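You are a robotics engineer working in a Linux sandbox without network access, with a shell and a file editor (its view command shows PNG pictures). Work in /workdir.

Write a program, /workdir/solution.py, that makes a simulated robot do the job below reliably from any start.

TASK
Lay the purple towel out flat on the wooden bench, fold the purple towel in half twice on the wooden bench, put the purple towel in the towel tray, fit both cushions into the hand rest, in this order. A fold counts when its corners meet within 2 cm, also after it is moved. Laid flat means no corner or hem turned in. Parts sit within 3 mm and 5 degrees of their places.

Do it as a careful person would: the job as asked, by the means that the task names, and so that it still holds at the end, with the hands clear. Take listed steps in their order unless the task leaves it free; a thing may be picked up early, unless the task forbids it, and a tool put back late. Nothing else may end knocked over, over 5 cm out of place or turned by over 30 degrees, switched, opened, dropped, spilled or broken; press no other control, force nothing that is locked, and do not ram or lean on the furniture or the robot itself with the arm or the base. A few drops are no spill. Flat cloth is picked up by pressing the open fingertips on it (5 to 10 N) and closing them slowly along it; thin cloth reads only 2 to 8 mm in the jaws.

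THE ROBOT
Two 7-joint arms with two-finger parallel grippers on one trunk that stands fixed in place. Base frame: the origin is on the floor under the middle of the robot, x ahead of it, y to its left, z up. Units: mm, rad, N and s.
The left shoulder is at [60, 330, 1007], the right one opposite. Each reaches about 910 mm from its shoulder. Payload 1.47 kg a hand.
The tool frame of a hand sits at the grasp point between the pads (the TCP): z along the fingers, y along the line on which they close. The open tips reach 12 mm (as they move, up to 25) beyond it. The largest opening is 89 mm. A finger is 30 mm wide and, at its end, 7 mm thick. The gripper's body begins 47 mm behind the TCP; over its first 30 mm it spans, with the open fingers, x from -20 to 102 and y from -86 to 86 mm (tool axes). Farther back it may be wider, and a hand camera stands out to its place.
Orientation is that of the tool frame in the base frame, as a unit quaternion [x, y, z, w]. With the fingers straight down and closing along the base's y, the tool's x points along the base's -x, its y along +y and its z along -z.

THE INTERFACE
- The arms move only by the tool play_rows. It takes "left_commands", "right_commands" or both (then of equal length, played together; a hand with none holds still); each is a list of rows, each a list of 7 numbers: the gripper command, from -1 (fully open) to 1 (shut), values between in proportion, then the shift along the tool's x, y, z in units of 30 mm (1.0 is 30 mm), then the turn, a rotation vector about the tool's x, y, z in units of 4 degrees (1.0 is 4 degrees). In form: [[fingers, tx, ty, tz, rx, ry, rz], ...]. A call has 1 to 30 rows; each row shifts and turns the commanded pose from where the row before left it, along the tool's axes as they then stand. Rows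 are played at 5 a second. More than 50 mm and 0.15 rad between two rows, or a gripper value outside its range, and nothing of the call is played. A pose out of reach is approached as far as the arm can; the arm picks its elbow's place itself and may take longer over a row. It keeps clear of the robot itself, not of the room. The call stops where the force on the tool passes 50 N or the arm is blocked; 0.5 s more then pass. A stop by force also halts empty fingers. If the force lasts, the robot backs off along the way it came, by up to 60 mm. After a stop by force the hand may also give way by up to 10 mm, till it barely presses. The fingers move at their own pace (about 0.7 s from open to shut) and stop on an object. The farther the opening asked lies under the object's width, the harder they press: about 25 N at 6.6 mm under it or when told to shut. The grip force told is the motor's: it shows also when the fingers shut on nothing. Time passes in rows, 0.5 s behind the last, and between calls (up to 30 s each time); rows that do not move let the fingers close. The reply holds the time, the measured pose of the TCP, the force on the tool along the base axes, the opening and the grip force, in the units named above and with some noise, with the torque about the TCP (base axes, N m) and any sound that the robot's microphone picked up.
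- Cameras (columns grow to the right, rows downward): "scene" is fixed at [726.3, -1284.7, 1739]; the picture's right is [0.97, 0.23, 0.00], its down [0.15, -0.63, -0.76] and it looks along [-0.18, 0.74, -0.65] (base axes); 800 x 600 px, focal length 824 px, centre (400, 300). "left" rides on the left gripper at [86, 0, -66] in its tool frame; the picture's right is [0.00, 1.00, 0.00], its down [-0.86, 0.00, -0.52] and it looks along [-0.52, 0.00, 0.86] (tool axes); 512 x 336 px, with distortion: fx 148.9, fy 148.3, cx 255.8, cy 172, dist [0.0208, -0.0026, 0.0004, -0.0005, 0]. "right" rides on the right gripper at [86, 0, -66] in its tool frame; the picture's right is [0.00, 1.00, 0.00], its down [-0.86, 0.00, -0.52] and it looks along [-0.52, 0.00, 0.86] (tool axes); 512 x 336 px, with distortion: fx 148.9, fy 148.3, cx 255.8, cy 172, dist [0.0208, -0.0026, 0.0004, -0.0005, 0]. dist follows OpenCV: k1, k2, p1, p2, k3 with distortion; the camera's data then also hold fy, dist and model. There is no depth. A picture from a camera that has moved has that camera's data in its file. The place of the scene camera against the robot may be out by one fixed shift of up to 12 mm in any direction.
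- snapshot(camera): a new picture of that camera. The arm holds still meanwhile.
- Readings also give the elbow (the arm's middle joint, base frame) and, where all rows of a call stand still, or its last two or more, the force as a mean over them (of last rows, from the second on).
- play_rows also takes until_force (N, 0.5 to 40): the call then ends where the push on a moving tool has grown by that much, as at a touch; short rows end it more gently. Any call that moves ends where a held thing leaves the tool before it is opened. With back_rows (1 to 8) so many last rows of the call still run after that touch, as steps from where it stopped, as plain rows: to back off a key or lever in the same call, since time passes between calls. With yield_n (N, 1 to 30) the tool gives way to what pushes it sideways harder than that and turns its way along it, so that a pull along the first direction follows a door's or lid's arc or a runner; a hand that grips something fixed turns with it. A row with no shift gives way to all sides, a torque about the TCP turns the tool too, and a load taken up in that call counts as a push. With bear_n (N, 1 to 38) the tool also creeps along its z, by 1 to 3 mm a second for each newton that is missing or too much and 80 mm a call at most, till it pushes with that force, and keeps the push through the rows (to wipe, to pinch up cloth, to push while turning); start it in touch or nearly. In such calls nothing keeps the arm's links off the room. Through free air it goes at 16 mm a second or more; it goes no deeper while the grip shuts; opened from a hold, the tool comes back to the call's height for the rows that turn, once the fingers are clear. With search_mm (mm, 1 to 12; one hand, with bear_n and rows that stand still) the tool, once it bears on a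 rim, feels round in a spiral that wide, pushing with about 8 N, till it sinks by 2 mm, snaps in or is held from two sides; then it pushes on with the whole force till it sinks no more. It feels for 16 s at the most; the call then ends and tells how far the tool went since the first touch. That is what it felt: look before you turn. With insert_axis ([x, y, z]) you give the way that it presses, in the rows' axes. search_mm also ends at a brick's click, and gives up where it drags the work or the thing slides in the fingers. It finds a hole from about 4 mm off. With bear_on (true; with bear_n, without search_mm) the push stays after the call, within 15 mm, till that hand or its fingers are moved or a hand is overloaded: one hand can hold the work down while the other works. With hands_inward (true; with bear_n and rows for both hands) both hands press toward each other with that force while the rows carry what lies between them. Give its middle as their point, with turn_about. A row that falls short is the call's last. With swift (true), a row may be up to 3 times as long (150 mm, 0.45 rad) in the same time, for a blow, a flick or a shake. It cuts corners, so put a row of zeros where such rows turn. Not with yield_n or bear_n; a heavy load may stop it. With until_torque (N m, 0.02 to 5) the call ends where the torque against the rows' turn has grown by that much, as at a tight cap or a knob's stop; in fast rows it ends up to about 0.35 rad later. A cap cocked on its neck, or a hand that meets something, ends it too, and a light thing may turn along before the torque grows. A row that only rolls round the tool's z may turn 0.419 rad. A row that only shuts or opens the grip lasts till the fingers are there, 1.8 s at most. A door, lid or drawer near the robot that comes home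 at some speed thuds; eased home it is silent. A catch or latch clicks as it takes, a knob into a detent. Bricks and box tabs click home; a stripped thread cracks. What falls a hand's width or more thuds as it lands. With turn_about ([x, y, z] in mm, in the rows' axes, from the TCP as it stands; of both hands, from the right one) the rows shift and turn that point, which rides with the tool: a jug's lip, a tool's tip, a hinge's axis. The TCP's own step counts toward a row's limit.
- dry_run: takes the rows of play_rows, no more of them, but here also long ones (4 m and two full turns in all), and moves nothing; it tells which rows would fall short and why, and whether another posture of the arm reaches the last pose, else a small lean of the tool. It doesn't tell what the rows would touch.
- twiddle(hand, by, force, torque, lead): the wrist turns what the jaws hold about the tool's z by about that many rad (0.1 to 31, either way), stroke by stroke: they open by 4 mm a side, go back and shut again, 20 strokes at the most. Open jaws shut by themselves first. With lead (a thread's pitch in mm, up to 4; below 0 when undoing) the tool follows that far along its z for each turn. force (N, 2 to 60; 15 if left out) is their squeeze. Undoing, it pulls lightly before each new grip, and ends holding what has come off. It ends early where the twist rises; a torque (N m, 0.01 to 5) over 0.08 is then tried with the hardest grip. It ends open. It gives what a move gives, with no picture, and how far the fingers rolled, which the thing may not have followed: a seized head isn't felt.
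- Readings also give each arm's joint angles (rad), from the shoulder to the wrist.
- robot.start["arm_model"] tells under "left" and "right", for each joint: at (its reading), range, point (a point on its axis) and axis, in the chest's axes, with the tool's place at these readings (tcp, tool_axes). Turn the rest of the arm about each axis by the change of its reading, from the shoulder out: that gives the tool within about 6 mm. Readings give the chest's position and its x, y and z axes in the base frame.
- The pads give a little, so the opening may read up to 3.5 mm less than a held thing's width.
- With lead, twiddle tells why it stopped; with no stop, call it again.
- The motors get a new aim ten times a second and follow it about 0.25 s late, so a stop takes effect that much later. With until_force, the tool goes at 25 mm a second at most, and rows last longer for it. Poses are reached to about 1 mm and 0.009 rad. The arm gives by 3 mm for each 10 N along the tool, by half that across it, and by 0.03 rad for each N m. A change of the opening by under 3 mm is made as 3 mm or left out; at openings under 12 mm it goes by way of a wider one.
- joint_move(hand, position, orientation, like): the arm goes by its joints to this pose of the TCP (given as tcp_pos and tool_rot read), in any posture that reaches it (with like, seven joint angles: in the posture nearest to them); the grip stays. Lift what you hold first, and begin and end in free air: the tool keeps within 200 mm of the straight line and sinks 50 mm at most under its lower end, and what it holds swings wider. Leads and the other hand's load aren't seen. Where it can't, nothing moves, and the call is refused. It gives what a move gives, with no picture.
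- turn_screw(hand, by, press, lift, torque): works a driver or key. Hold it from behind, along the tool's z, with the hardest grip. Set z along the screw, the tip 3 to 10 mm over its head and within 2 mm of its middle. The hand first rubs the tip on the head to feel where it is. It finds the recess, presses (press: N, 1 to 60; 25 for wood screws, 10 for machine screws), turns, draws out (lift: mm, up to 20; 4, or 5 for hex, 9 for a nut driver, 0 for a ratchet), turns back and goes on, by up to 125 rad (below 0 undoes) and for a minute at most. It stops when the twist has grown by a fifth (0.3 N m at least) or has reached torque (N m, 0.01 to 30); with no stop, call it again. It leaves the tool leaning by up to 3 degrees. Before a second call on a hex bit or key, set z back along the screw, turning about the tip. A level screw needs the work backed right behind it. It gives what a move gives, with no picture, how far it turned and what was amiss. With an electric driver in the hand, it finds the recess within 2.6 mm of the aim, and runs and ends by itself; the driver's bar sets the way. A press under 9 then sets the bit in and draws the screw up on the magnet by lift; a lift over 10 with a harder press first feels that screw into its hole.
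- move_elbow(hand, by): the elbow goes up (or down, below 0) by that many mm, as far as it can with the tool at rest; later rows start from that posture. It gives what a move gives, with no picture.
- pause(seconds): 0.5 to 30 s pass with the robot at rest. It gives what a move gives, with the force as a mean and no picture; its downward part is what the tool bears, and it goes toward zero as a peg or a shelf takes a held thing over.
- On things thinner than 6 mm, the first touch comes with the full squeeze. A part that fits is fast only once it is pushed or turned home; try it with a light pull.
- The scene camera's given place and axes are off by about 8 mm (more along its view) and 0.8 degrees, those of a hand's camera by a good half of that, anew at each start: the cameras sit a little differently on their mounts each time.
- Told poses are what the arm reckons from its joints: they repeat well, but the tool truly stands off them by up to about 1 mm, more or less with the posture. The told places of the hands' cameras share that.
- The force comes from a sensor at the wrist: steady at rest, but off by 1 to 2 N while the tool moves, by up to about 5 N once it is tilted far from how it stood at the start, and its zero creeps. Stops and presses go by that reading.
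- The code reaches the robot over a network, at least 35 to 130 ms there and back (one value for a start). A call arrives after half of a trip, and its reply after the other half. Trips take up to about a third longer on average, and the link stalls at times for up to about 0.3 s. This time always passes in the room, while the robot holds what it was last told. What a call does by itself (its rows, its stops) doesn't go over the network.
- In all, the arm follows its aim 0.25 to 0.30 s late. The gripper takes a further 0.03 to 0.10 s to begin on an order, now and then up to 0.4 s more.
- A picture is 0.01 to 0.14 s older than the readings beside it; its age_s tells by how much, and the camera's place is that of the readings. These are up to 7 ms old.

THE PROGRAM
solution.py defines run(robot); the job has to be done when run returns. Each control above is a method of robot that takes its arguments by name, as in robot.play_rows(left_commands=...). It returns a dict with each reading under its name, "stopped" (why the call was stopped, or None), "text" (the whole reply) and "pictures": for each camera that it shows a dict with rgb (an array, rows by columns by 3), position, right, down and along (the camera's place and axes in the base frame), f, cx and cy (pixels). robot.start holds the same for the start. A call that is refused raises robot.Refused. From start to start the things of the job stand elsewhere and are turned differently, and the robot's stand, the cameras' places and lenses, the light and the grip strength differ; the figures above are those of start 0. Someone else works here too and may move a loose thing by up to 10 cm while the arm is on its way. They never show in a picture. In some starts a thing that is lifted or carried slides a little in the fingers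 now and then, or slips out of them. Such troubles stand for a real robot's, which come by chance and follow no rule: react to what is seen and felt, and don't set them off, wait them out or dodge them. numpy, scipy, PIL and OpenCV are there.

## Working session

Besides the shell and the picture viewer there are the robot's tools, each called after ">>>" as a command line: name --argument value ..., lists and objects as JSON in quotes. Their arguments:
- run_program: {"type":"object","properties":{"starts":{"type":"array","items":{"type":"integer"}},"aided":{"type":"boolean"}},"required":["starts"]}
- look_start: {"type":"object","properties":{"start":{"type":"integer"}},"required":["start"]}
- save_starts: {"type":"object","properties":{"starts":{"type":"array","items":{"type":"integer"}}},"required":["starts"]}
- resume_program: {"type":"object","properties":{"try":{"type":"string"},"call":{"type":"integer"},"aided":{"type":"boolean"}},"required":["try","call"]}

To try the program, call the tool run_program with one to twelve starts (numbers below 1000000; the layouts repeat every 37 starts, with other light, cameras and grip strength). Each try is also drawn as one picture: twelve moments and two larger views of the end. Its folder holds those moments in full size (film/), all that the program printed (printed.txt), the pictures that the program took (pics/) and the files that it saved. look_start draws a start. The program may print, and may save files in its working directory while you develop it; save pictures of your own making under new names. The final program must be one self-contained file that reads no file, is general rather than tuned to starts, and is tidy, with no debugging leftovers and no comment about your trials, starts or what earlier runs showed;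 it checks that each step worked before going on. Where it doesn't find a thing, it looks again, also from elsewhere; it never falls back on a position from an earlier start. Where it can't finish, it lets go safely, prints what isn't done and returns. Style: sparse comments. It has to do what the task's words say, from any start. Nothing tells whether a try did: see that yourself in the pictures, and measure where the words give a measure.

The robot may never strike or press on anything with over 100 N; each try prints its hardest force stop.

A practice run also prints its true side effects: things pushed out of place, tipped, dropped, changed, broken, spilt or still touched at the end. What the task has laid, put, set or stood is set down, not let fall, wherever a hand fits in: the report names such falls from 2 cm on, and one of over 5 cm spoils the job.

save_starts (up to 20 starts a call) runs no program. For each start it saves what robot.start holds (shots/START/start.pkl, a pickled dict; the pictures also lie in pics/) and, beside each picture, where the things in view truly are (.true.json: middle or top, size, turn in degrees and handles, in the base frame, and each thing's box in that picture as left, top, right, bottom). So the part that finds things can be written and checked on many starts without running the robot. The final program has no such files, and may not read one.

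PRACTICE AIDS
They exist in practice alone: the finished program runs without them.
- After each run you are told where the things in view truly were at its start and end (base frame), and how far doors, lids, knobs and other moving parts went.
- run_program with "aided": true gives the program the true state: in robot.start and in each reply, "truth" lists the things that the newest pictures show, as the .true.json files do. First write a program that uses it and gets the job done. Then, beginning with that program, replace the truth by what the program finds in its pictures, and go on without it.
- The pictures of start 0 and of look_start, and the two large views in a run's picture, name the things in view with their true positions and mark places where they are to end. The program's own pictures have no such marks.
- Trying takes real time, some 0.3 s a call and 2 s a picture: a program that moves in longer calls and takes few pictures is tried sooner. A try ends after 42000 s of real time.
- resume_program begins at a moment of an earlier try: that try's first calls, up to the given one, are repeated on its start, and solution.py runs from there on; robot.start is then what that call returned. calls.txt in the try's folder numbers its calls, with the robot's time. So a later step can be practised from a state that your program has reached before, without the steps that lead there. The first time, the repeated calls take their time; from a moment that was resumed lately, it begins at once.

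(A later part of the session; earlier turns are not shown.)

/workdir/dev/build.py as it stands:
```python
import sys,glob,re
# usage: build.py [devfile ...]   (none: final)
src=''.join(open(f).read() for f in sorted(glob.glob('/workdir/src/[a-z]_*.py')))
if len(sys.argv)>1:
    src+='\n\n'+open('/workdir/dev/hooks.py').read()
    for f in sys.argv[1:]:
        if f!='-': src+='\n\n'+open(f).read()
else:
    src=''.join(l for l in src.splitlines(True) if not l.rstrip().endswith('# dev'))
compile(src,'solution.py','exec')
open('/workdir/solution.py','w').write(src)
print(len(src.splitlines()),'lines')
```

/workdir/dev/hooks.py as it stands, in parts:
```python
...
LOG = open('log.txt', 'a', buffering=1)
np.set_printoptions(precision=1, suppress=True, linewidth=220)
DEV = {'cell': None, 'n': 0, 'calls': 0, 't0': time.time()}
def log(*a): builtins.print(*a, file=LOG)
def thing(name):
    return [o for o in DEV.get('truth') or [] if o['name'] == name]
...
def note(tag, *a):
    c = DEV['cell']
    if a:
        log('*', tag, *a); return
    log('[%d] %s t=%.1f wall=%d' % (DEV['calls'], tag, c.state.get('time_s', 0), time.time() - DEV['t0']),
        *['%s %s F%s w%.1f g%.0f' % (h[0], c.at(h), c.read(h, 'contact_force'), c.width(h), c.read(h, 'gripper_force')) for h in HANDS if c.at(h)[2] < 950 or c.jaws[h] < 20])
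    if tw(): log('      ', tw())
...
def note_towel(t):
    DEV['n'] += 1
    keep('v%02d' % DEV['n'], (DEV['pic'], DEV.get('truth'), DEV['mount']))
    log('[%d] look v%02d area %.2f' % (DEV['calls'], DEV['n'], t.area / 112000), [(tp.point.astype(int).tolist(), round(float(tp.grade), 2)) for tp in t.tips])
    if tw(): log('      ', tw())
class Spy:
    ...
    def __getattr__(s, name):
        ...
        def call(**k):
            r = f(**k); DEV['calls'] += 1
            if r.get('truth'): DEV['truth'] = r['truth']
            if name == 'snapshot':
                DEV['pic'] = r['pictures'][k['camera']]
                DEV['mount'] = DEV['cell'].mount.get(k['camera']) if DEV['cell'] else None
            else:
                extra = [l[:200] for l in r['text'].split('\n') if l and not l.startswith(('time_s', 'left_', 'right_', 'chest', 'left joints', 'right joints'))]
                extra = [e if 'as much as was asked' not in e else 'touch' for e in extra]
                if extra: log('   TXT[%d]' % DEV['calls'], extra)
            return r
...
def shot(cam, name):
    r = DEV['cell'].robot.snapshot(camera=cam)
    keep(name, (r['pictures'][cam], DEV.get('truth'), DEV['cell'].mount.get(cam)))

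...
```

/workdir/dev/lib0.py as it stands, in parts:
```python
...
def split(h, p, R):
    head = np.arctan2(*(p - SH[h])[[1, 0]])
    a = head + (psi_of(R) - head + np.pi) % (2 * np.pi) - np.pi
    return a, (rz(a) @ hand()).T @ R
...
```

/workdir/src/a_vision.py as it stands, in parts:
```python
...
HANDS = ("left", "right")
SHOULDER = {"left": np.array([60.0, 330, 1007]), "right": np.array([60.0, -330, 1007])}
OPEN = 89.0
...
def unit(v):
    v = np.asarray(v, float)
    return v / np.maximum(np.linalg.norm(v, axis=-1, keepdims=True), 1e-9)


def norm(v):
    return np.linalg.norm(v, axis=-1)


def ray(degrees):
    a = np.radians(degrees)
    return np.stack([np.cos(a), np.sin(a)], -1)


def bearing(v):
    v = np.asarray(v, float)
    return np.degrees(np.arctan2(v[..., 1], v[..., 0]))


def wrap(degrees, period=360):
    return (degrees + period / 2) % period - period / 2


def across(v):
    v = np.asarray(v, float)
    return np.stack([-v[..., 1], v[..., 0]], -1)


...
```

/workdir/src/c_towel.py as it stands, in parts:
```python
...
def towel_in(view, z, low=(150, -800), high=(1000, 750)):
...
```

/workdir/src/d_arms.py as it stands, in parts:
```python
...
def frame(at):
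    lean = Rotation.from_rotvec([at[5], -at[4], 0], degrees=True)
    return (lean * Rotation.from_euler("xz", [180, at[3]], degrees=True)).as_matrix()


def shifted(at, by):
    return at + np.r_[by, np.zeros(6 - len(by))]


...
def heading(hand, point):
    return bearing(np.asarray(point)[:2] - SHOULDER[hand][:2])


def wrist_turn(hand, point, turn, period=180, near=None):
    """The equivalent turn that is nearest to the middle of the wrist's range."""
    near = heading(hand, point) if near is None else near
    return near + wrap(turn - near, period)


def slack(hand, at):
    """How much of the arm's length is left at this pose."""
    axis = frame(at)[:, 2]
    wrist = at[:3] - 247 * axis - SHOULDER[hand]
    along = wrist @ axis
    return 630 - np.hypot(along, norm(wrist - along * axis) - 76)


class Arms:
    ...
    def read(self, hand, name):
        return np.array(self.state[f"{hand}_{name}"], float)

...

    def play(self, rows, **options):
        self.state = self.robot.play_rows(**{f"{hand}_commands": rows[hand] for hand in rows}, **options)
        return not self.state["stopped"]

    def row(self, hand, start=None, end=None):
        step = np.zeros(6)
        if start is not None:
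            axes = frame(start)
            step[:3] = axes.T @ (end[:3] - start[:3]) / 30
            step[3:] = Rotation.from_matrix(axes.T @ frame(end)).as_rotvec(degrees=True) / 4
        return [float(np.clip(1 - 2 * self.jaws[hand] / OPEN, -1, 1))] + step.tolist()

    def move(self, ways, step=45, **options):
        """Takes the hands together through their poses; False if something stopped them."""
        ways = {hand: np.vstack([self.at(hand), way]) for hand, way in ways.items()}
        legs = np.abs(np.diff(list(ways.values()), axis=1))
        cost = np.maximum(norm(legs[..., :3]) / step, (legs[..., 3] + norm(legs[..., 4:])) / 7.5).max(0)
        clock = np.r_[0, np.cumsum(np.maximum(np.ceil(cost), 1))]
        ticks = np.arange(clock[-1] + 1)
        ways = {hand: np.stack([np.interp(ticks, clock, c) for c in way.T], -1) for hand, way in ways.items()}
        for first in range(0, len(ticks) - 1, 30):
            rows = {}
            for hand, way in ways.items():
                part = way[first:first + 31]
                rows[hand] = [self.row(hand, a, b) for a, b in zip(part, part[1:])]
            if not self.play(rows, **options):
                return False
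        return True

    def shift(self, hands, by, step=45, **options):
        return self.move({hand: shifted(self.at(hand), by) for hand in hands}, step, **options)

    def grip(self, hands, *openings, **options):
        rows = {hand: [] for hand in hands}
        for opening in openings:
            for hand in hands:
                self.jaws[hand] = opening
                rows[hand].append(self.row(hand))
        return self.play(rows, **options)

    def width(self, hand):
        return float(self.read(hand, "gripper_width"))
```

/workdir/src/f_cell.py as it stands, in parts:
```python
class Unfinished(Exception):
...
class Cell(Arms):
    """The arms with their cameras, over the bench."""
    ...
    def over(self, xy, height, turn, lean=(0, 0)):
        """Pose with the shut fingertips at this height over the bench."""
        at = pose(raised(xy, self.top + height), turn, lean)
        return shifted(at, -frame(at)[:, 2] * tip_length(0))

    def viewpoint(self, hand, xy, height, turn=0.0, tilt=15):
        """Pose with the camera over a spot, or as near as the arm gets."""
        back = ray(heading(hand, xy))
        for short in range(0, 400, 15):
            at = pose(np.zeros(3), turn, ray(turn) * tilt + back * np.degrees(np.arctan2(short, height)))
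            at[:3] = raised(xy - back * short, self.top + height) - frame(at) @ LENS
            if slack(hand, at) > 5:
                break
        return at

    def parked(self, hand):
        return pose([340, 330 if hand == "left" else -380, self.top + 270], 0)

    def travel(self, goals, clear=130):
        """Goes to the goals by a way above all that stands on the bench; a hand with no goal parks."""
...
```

View /workdir/view/a.png

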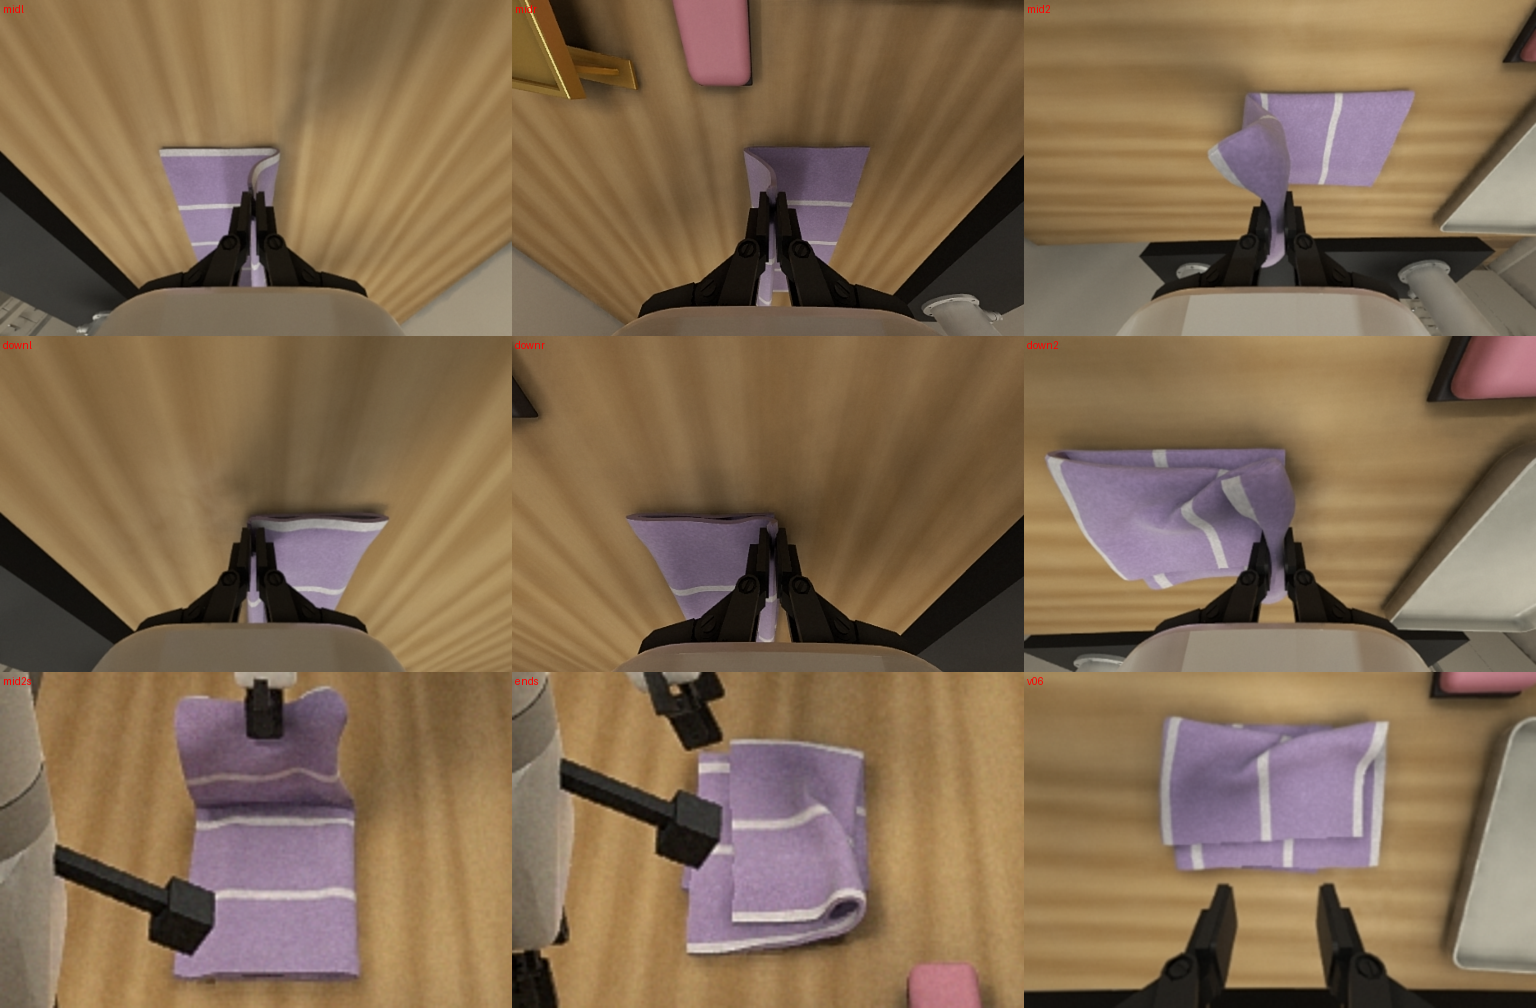

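```bash
cd /workdir && python3 - <<'EOF'
s=open('src/d_arms.py').read()
old=s[s.index("        for first in range(0, len(ticks) - 1, 30):"):s.index("    def shift(self")]
new='''        first = 0
        while first < len(ticks) - 1:
            low = [hand for hand in ways if self.swivel(hand) > 20]
            for hand in low:
                note("swivel", hand, self.swivel(hand), self.at(hand))  # dev
                self.state = self.robot.move_elbow(hand=hand, by=250)
            count = 5 if any(self.swivel(hand) > 20 for hand in low) else 30
            parts = {hand: way[first:first + count + 1] for hand, way in ways.items()}
            if not self.play({h: [self.row(h, a, b) for a, b in zip(p, p[1:])] for h, p in parts.items()}, **options):
                return False
            first += count
        return True

'''
s=s.replace(old,new)
s=s.replace('''    def play(self, rows''','''    def swivel(self, hand):
        """Degrees by which the elbow has swung down from its highest place."""
        at = self.at(hand)
        axis = unit(at[:3] - 247 * frame(at)[:, 2] - SHOULDER[hand])
        side = unit(np.cross(axis, [0, 0, 1]))
        elbow = self.read(hand, "elbow") - SHOULDER[hand]
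        return abs(bearing([elbow @ np.cross(side, axis), elbow @ side]))

    def play(self, rows''')
s=s.replace('''    def width(self, hand):''','''    def sweep(self, still, start, end, **options):
        """Opens or shuts the jaws step by step, while the finger on the given side stays where it is."""
        stages = np.linspace(max(start, 4), max(end, 4), 5)
        rows = {}
        for hand, side in still.items():
            at = self.at(hand)
            axis = frame(at)[:, 1]
            step = shifted(at, axis * np.sign(axis[:2] @ side) * (stages[0] - stages[1]) / 2)
            rows[hand] = []
            for k, opening in enumerate([start, *stages[1:-1], end]):
                self.jaws[hand] = opening
                rows[hand].append(self.row(hand, at, step) if k < 4 else self.row(hand))
        return self.play(rows, **options)

    def width(self, hand):''')
open('src/d_arms.py','w').write(s)

s=open('src/f_cell.py').read()
s=s.replace('''turn=0.0, tilt=15):
        self.travel''','''turn=0.0, tilt=12):
        self.jaws = {hand: OPEN for hand in HANDS}
        self.travel''')
open('src/f_cell.py','w').write(s)
EOF
cat > src/g_cloth.py <<'EOF'


LONG, SHORT = 400.0, 280.0


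class Bite:
    """A pinch at the cloth's edge: the inner finger stands depth inside it, the outer one just off it."""

    def __init__(self, edge, inward, depth=38.0, lean=0.0):
        self.inward, self.depth, self.lean = inward, depth, lean
        self.opening = depth + 11
        self.start = edge + inward * (depth - self.opening / 2)
        self.spot = edge + inward * (depth - 2)
        self.turn = bearing(inward) + 90

    def facing(self, hand, near=None):
        self.turn = wrist_turn(hand, self.spot, self.turn, near=near)
        return self


class Cloth:
    """Flattens the towel, folds it and carries it."""

    def __init__(self, cell):
        self.cell = cell
        self.middle = np.array([460.0, 250.0])
        self.held_at = []
        self.tried = []

    def look(self, height=380):
        cell = self.cell
        for _ in range(4):
            aim = np.clip(self.middle, (400, -150), (600, 260))
            towel = towel_in(cell.look("left", aim, height), cell.top + 5)
            if towel is None:
                self.middle, height = cell.place, 430
                continue
            self.middle = (towel.line.min(0) + towel.line.max(0)) / 2
            if (np.abs(np.clip(self.middle, (400, -150), (600, 260)) - aim) < (60, 170)).all():
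                note_towel(towel)  # dev
                return towel
        raise Unfinished("the towel is not in sight")

    def pinch(self, bites, force=7):
        """Presses the open fingertips on the cloth and sweeps its edge up; True if every hand holds some."""
        cell = self.cell
        for hand, bite in bites.items():
            cell.jaws[hand] = opening = bite.opening
        goals = {hand: cell.over(b.start, 12 + 2 * b.lean, b.turn, b.inward * b.lean) for hand, b in bites.items()}
        if not cell.travel(goals):
            return False
        cell.grip(bites, *[opening] * 5, bear_n=force)
        note("press")  # dev
        cell.sweep({hand: bite.inward for hand, bite in bites.items()}, opening, 0, bear_n=force)
        note("shut")  # dev
        return all(cell.width(hand) > 2 for hand in bites)

    def let_go(self, sides, opening=50):
        """Opens away from the side on which the cloth lies, and lifts."""
        cell = self.cell
        cell.sweep(sides, 0, opening)
        cell.shift(sides, [0, 0, 70], 25)
        note("released")  # dev

    def pulls(self, hand, spot, middle):
        """Where to pull the towel so that it opens most, and how far from its middle that is."""
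        ring = self.cell.place - (40, 0) + ray(np.arange(0, 360, 15.0)) * (70, 190)
        ring = np.array([p for p in ring if slack(hand, self.cell.over(p, 60, 0)) > 60])
        gain = norm(ring - middle) + 0.5 * np.minimum(norm(ring - spot), 250)
        return ring[gain.argmax()], gain.max()

    def drag(self, towel, tip):
        cell = self.cell
        bite = Bite(tip.point, -tip.out, 32 if tip.grade < 0.5 else 40)
        hands = [hand for hand in HANDS if slack(hand, cell.over(bite.start, 60, 0)) > 15]
        hand = max(hands, key=lambda h: self.pulls(h, bite.spot, towel.middle)[1])
        goal = self.pulls(hand, bite.spot, towel.middle)[0]
        pull = unit(goal - towel.middle)
        swing = wrap(bearing(pull) - bearing(tip.out))
        bite.facing(hand, heading(hand, (bite.spot + goal) / 2) - swing / 2)
        note("drag", hand, bite.spot, goal, bite.turn, swing)  # dev
        self.held_at = []
        if not self.pinch({hand: bite}):
            return self.let_go({hand: bite.inward})
        way = [(0.15, 60, 0.3), (0.85, 60, 1), (1, 10, 1)]
        cell.move({hand: [cell.over(bite.spot + (goal - bite.spot) * k, z, bite.turn + swing * s) for k, z, s in way]}, 35)
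        note("dragged")  # dev
        self.held_at = [cell.at(hand)[:2] + pull * 20]
        self.middle = (towel.middle + goal) / 2
        self.let_go({hand: -pull})

    def trail(self, hand):
        """Lays the hanging towel down across the bench from the one hand that still holds it."""
        cell = self.cell
        at = cell.at(hand)
        goal = self.pulls(hand, at[:2], at[:2])[0]
        other = HANDS[hand == "left"]
        cell.move({other: cell.parked(other)})
        cell.move({hand: cell.over(goal, 10, at[3])}, 30)
        self.held_at, self.middle = [goal], (at[:2] + goal) / 2
        self.let_go({hand: at[:2] - goal})

    def spread(self, towel, tips):
        """Lifts an edge by its ends, pulls it taut and lays the towel down away from the robot."""
        cell = self.cell
        edge = tips[0].point - tips[1].point
        flips = (towel.middle - tips[0].point) @ across(edge) < 0
        bites, swings = {}, {}
        for hand, side, tip in zip(HANDS, (1, -1), tips):
            swings[hand] = wrap(side * (135 if flips else 45) - bearing(tip.out)) - side * 90 * flips
            bites[hand] = Bite(tip.point, -tip.out, 40).facing(hand, side * 45 - swings[hand])
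        note("spread", [(b.spot, b.turn) for b in bites.values()], swings, flips)  # dev
        self.held_at = []
        if not self.pinch(bites):
            return self.let_go({hand: bite.inward for hand, bite in bites.items()})

        def through(*stations, **options):
            ways = {hand: [cell.over((x, cell.place[1] + side * span / 2), height, bites[hand].turn + swings[hand] * part)
                           for x, height, span, part in stations] for hand, side in zip(HANDS, (1, -1))}
            cell.move(ways, **options)
            return all(cell.width(hand) > 0.8 for hand in HANDS)

        span = min(norm(bites["left"].spot - bites["right"].spot) + 10, LONG - 80)
        start, end = cell.place[0] - SHORT / 2 - 60, cell.place[0] + SHORT / 2 - 30
        held = through((start, SHORT + 10, span, 0.8), step=40)
        note("lifted")  # dev
        held = held and through((start, SHORT + 10, LONG - 25, 0.8), step=5, until_force=3)
        note("taut")  # dev
        span = norm(cell.at("left")[:2] - cell.at("right")[:2]) - 6
        held = held and through((start + 30, SHORT - 30, span, 0.9), (end - 40, 35, span, 1), (end, 8, span, 1), step=25)
        note("laid")  # dev
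        self.middle = cell.place
        holding = [hand for hand in HANDS if cell.width(hand) > 0.8]
        if len(holding) == 1 and cell.at(holding[0])[2] > cell.top + 90:
            return self.trail(holding[0])
        sides = {"left": ray(-135), "right": ray(135)}
        self.held_at = [cell.at(hand)[:2] - 20 * sides[hand] for hand in holding]
        self.let_go(sides)

    def trust(self, tip):
        again = sum(norm(tip.point - p) < 20 for p in self.tried)
        known = max([1 - norm(tip.point - p) / 150 for p in self.held_at if norm(tip.point - p) < 55], default=0)
        return max(tip.grade, 0.65 * known) * 0.6 ** again

    def best_edge(self, towel):
        best, choice = 0.25, None
        for a in towel.tips:
            for b in towel.tips:
                edge = a.point - b.point
                short = abs(norm(edge) - SHORT) < 20 and max(min(a.runs[0], b.runs[1]), min(a.runs[1], b.runs[0])) > 230
                if edge[1] < 190 or norm(edge) < 250 or short:
                    continue
                if min(slack(h, self.cell.over(t.point - 15 * t.out, 60, 0)) for h, t in zip(HANDS, (a, b))) < 15:
                    continue
                hem = min(np.abs(across(t.hems) @ unit(edge)).min() for t in (a, b))
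                score = self.trust(a) * self.trust(b) * (1 - 0.6 * min(hem, 0.7))
                if score > best:
                    best, choice = score, (a, b)
        return choice

    def best_tip(self, towel):
        def merit(tip):
            if towel.area < 0.33 * LONG * SHORT and not self.held_at:
                sticks_out = (tip.point - towel.middle) @ ray(-15) / 100
                return (0.3 * tip.grade + sticks_out) * 0.5 ** sum(norm(tip.point - p) < 20 for p in self.tried)
            return self.trust(tip) + norm(tip.point - towel.middle) / 1000
        near = [t for t in towel.tips if max(slack(h, self.cell.over(t.point, 60, 0)) for h in HANDS) > 15]
        return max(near, key=merit)

    def flat_corners(self, towel):
        """Near left, near right, far right and far left corner, if the towel lies flat and square."""
        corners = []
        for way in (135, -135, -45, 45):
            tip = max(towel.tips, key=lambda t: t.point @ ray(way))
            if tip.grade < 0.6:
                return None
            corners.append(tip.point)
        corners = np.array(corners)
        sides = norm(corners - np.roll(corners, -1, 0))
        note("sides", sides, towel.area / LONG / SHORT)  # dev
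        if np.abs(sides / [LONG, SHORT, LONG, SHORT] - 1).max() > 0.04 or towel.area < 0.96 * LONG * SHORT:
            return None
        return corners

    def flatten(self):
        for _ in range(6):
            towel = self.look()
            corners = self.flat_corners(towel)
            if corners is not None:
                return corners
            tips = self.best_edge(towel) or [self.best_tip(towel)]
            if len(tips) == 2:
                self.spread(towel, tips)
            else:
                self.drag(towel, tips[0])
            self.tried = self.tried[-3:] + [tip.point for tip in tips]
        raise Unfinished("the towel does not lie flat")
EOF
cat > dev/e3.py <<'EOF'
import os
START=int(os.getcwd().split('start')[-1])
def arc(cell,a,b,peak,z0,z1,turn,n=8):
    return [cell.over(a+(b-a)*(1-np.cos(t))/2, z0+peak*np.sin(t)+(z1-z0)*t/np.pi, turn) for t in np.linspace(0,np.pi,n+1)[1:]]
def fold1(cell, cloth, C, depth=36, side_in=18):
    NL,NR,FR,FL=C
    bites={};ways={};ds={}
    for h,far,near,other,onear in (('left',FL,NL,FR,NR),('right',FR,NR,FL,NL)):
        e=unit(other-far); d=ds[h]=unit(near-far)
        b=bites[h]=Bite(far+e*side_in,d,depth).facing(h,90 if h=='left' else -90)
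        goal=near-d*(depth+4)+e*(side_in+(norm(near-onear)-norm(far-other))/2)
        ways[h]=arc(cell,b.spot,goal,80,4,14,b.turn)
    cloth.pinch(bites)
    cell.move({h:ways[h][:4] for h in HANDS},30); note('mid'); shot('left','midl'); shot('right','midr')
    cell.move({h:ways[h][4:] for h in HANDS},30); note('down')
    cloth.let_go({h:-ds[h] for h in HANDS})
def quad(cloth,H):
    cloth.middle=np.array(thing('purple towel')[0]['centre'][:2])
    t=cloth.look(H)
    return np.array([t.line[np.argmax(t.line@ray(a))] for a in (135,-135,-45,45)])
def fold2(cell, cloth, depth, side_in, lean, f):
    NL,NR,FR,FL=C=quad(cloth,300)
    log('strip',C.ravel())
    e=unit(FL-NL); d=unit(NR-NL)
    b=Bite(NL+e*side_in,d,depth,lean).facing('left')
    cloth.pinch({'left':b},f)
    way=arc(cell,b.spot,NR+e*side_in-d*(depth+6),120,6,27,b.turn)
    cell.move({'left':way[:4]},30); note('mid2'); shot('left','mid2'); shot('scene','mid2s')
    cell.move({'left':way[4:]},30); note('down2'); shot('left','down2')
    cloth.let_go({'left':-d},depth+14)
def carry(cell, cloth, mode, depth, lean, f):
    NL,NR,FR,FL=C=quad(cloth,260); shot('scene','ends')
    log('packet',C.ravel())
    d=unit(NL-NR); e=unit(FR-NR); mid=C.mean(0)
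    if mode=='corner': edge=NR; inw=unit(d+e)
    else: edge=NR+e*mode; inw=d
    T=thing('towel tray')[0]; tc=np.array(T['centre'][:2])
    swing=wrap(T['yaw']+90+180-bearing(d),180)
    swing=swing if swing>0 else swing+180
    b=Bite(edge,inw,depth,lean).facing('right',heading('right',edge)-swing/2)
    cloth.pinch({'right':b},f)
    R=Rotation.from_euler('z',swing,degrees=True).as_matrix()[:2,:2]
    goal=tc+R@(b.spot-mid); back=unit(R@(mid-b.spot)); L=2*norm(mid-b.spot)+depth/2
    cell.move({'right':[cell.over(b.spot+(mid-b.spot)*0.8,L*0.75,b.turn),cell.over(mid,L+55,b.turn)]},30); note('hang'); shot('scene','hang'); shot('right','hangr')
    cell.move({'right':[cell.over(goal+back*(L-10),L+55,b.turn+swing)]},30); note('above'); shot('scene','above')
    cell.move({'right':[cell.over(goal+back*(L-25),L-5,b.turn+swing),cell.over(goal+back*25,55,b.turn+swing),cell.over(goal,30,b.turn+swing)]},25); note('in')
    cloth.let_go({'right':R@inw},depth+14)
    cell.look('right',tc,260); shot('right','final'); shot('scene','finals')
def run(robot):
    cell = Cell(robot)
    cloth = Cloth(cell)
    try:
        C=cloth.flatten(); log('FLAT', C.ravel())
        fold1(cell,cloth,C)
        fold2(cell,cloth,*{0:(42,20,2,9),3:(42,45,2,9),4:(50,20,0,9),30:(42,68,2,9)}[START])
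        carry(cell,cloth,*{0:('corner',60,5,10),3:(60,56,5,10),4:(25,56,5,10),30:(60,66,5,14)}[START])
    except Exception:
        log(traceback.format_exc())
    note('end')
EOF
python3 - <<'EOF'
s=open('/workdir/dev/hooks.py').read()
s=s.replace("'%s %s F%s w%.1f g%.0f' % (h[0], c.at(h),","'%s %s sw%d F%s w%.1f g%.0f' % (h[0], c.at(h), c.swivel(h),")
s=s.replace("'left joints', 'right joints'))]","'left joints', 'right joints', 'hardest press', 'stops so far'))]")
s=s.replace("np.set_printoptions(precision=1, suppress=True, linewidth=220)","np.set_printoptions(precision=1, suppress=True, linewidth=220, legacy='1.25')")
open('/workdir/dev/hooks.py','w').write(s)
EOF
python3 dev/build.py dev/e3.py
```

```text
793 lines
```

>>> run_program --starts '[0,3,4,30]' --aided true

```text
start 0: the program ran to its end; ended at 179 s after 82 calls; force stops 0; side effects: none; picture: runs/013_start0/film.png
truly, at the start (base frame, mm): purple towel middle [491.0, 141.0, 762.0], its own corners [[407.0, 194.0, 743.0], [494.0, 86.0, 743.0], [607.0, 109.0, 743.0], [438.0, 219.0, 755.0]], 26% lying open; wooden bench top [730.0, -145.0, 740.0], turned 90.0 degrees; mani tray top [500.0, -501.0, 744.0], turned -94.0 degrees; hand rest middle [845.0, -401.0, 769.0], turned -79.0 degrees; cushion middle [708.0, -434.0, 756.0], turned -70.0 degrees; cushion middle [711.0, -568.0, 756.0], turned -34.0 degrees; towel tray middle [500.0, -501.0, 751.0], turned -94.0 degrees
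truly, at the end (base frame, mm): purple towel middle [561.0, 100.0, 751.0], its own corners [[675.0, 239.0, 762.0], [477.0, 251.0, 756.0], [501.0, 2.0, 743.0], [545.0, 114.0, 752.0]], 49% lying open; wooden bench top [730.0, -145.0, 740.0], turned 90.0 degrees; mani tray top [500.0, -501.0, 744.0], turned -94.0 degrees; hand rest middle [845.0, -401.0, 769.0], turned -79.0 degrees; cushion middle [708.0, -434.0, 756.0], turned -70.0 degrees; cushion middle [711.0, -568.0, 756.0], turned -34.0 degrees

start 3: the program ran to its end; ended at 162 s after 69 calls; force stops 0; side effects: none; picture: runs/013_start3/film.png
truly, at the start (base frame, mm): purple towel middle [473.0, 315.0, 763.0], its own corners [[389.0, 372.0, 743.0], [473.0, 262.0, 743.0], [588.0, 283.0, 743.0], [430.0, 395.0, 749.0]], 25% lying open; wooden bench top [630.0, -45.0, 740.0], turned 90.0 degrees; mani tray top [404.0, -390.0, 744.0], turned -93.0 degrees; hand rest middle [698.0, -374.0, 769.0], turned -96.0 degrees; cushion middle [597.0, -315.0, 756.0], turned -84.0 degrees; cushion middle [589.0, -460.0, 756.0], turned -90.0 degrees; towel tray middle [404.0, -390.0, 751.0], turned -93.0 degrees
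truly, at the end (base frame, mm): purple towel middle [557.0, 97.0, 749.0], its own corners [[670.0, 246.0, 747.0], [476.0, 253.0, 757.0], [400.0, -7.0, 743.0], [537.0, 84.0, 742.0]], 54% lying open; wooden bench top [630.0, -45.0, 740.0], turned 90.0 degrees; mani tray top [404.0, -390.0, 744.0], turned -93.0 degrees; hand rest middle [698.0, -374.0, 769.0], turned -96.0 degrees; cushion middle [597.0, -315.0, 756.0], turned -84.0 degrees; cushion middle [589.0, -460.0, 756.0], turned -90.0 degrees; towel tray middle [404.0, -390.0, 751.0], turned -93.0 degrees

start 4: the program ran to its end; ended at 124 s after 57 calls; force stops 0; side effects: none; picture: runs/013_start4/film.png
truly, at the start (base frame, mm): purple towel middle [471.0, 96.0, 762.0], its own corners [[378.0, 136.0, 743.0], [474.0, 37.0, 743.0], [587.0, 61.0, 743.0], [430.0, 242.0, 744.0]], 29% lying open; wooden bench top [680.0, -195.0, 740.0], turned 90.0 degrees; mani tray top [464.0, -558.0, 744.0], turned -90.0 degrees; hand rest middle [750.0, -472.0, 769.0], turned -101.0 degrees; cushion middle [645.0, -480.0, 756.0], turned -90.0 degrees; cushion middle [643.0, -588.0, 756.0], turned -89.0 degrees; towel tray middle [464.0, -558.0, 751.0], turned -90.0 degrees
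truly, at the end (base frame, mm): purple towel middle [536.0, 15.0, 745.0], its own corners [[402.0, 210.0, 743.0], [435.0, -172.0, 744.0], [610.0, -60.0, 743.0], [674.0, 201.0, 743.0]], 88% lying open; wooden bench top [680.0, -195.0, 740.0], turned 90.0 degrees; mani tray top [464.0, -558.0, 744.0], turned -90.0 degrees; hand rest middle [750.0, -472.0, 769.0], turned -101.0 degrees; cushion middle [645.0, -480.0, 756.0], turned -90.0 degrees; cushion middle [643.0, -588.0, 756.0], turned -89.0 degrees

start 30: the program ran to its end; ended at 157 s after 70 calls; force stops 0; side effects: none; picture: runs/013_start30/film.png
truly, at the start (base frame, mm): purple towel middle [411.0, 406.0, 762.0], its own corners [[328.0, 467.0, 743.0], [403.0, 351.0, 743.0], [521.0, 369.0, 745.0], [405.0, 560.0, 744.0]], 29% lying open; wooden bench top [630.0, 5.0, 740.0], turned 90.0 degrees; mani tray top [398.0, -371.0, 744.0], turned -93.0 degrees; hand rest middle [704.0, -290.0, 769.0], turned 78.0 degrees; cushion middle [588.0, -241.0, 756.0], turned -91.0 degrees; cushion middle [588.0, -423.0, 756.0], turned -89.0 degrees; towel tray middle [398.0, -371.0, 751.0], turned -93.0 degrees
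truly, at the end (base frame, mm): purple towel middle [562.0, 101.0, 750.0], its own corners [[658.0, 242.0, 764.0], [477.0, 259.0, 757.0], [500.0, 31.0, 744.0], [484.0, 67.0, 745.0]], 50% lying open; wooden bench top [630.0, 5.0, 740.0], turned 90.0 degrees; mani tray top [398.0, -371.0, 744.0], turned -93.0 degrees; hand rest middle [704.0, -290.0, 769.0], turned 78.0 degrees; cushion middle [588.0, -241.0, 756.0], turned -91.0 degrees; cushion middle [588.0, -423.0, 756.0], turned -89.0 degrees; towel tray middle [398.0, -371.0, 751.0], turned -93.0 degrees
```

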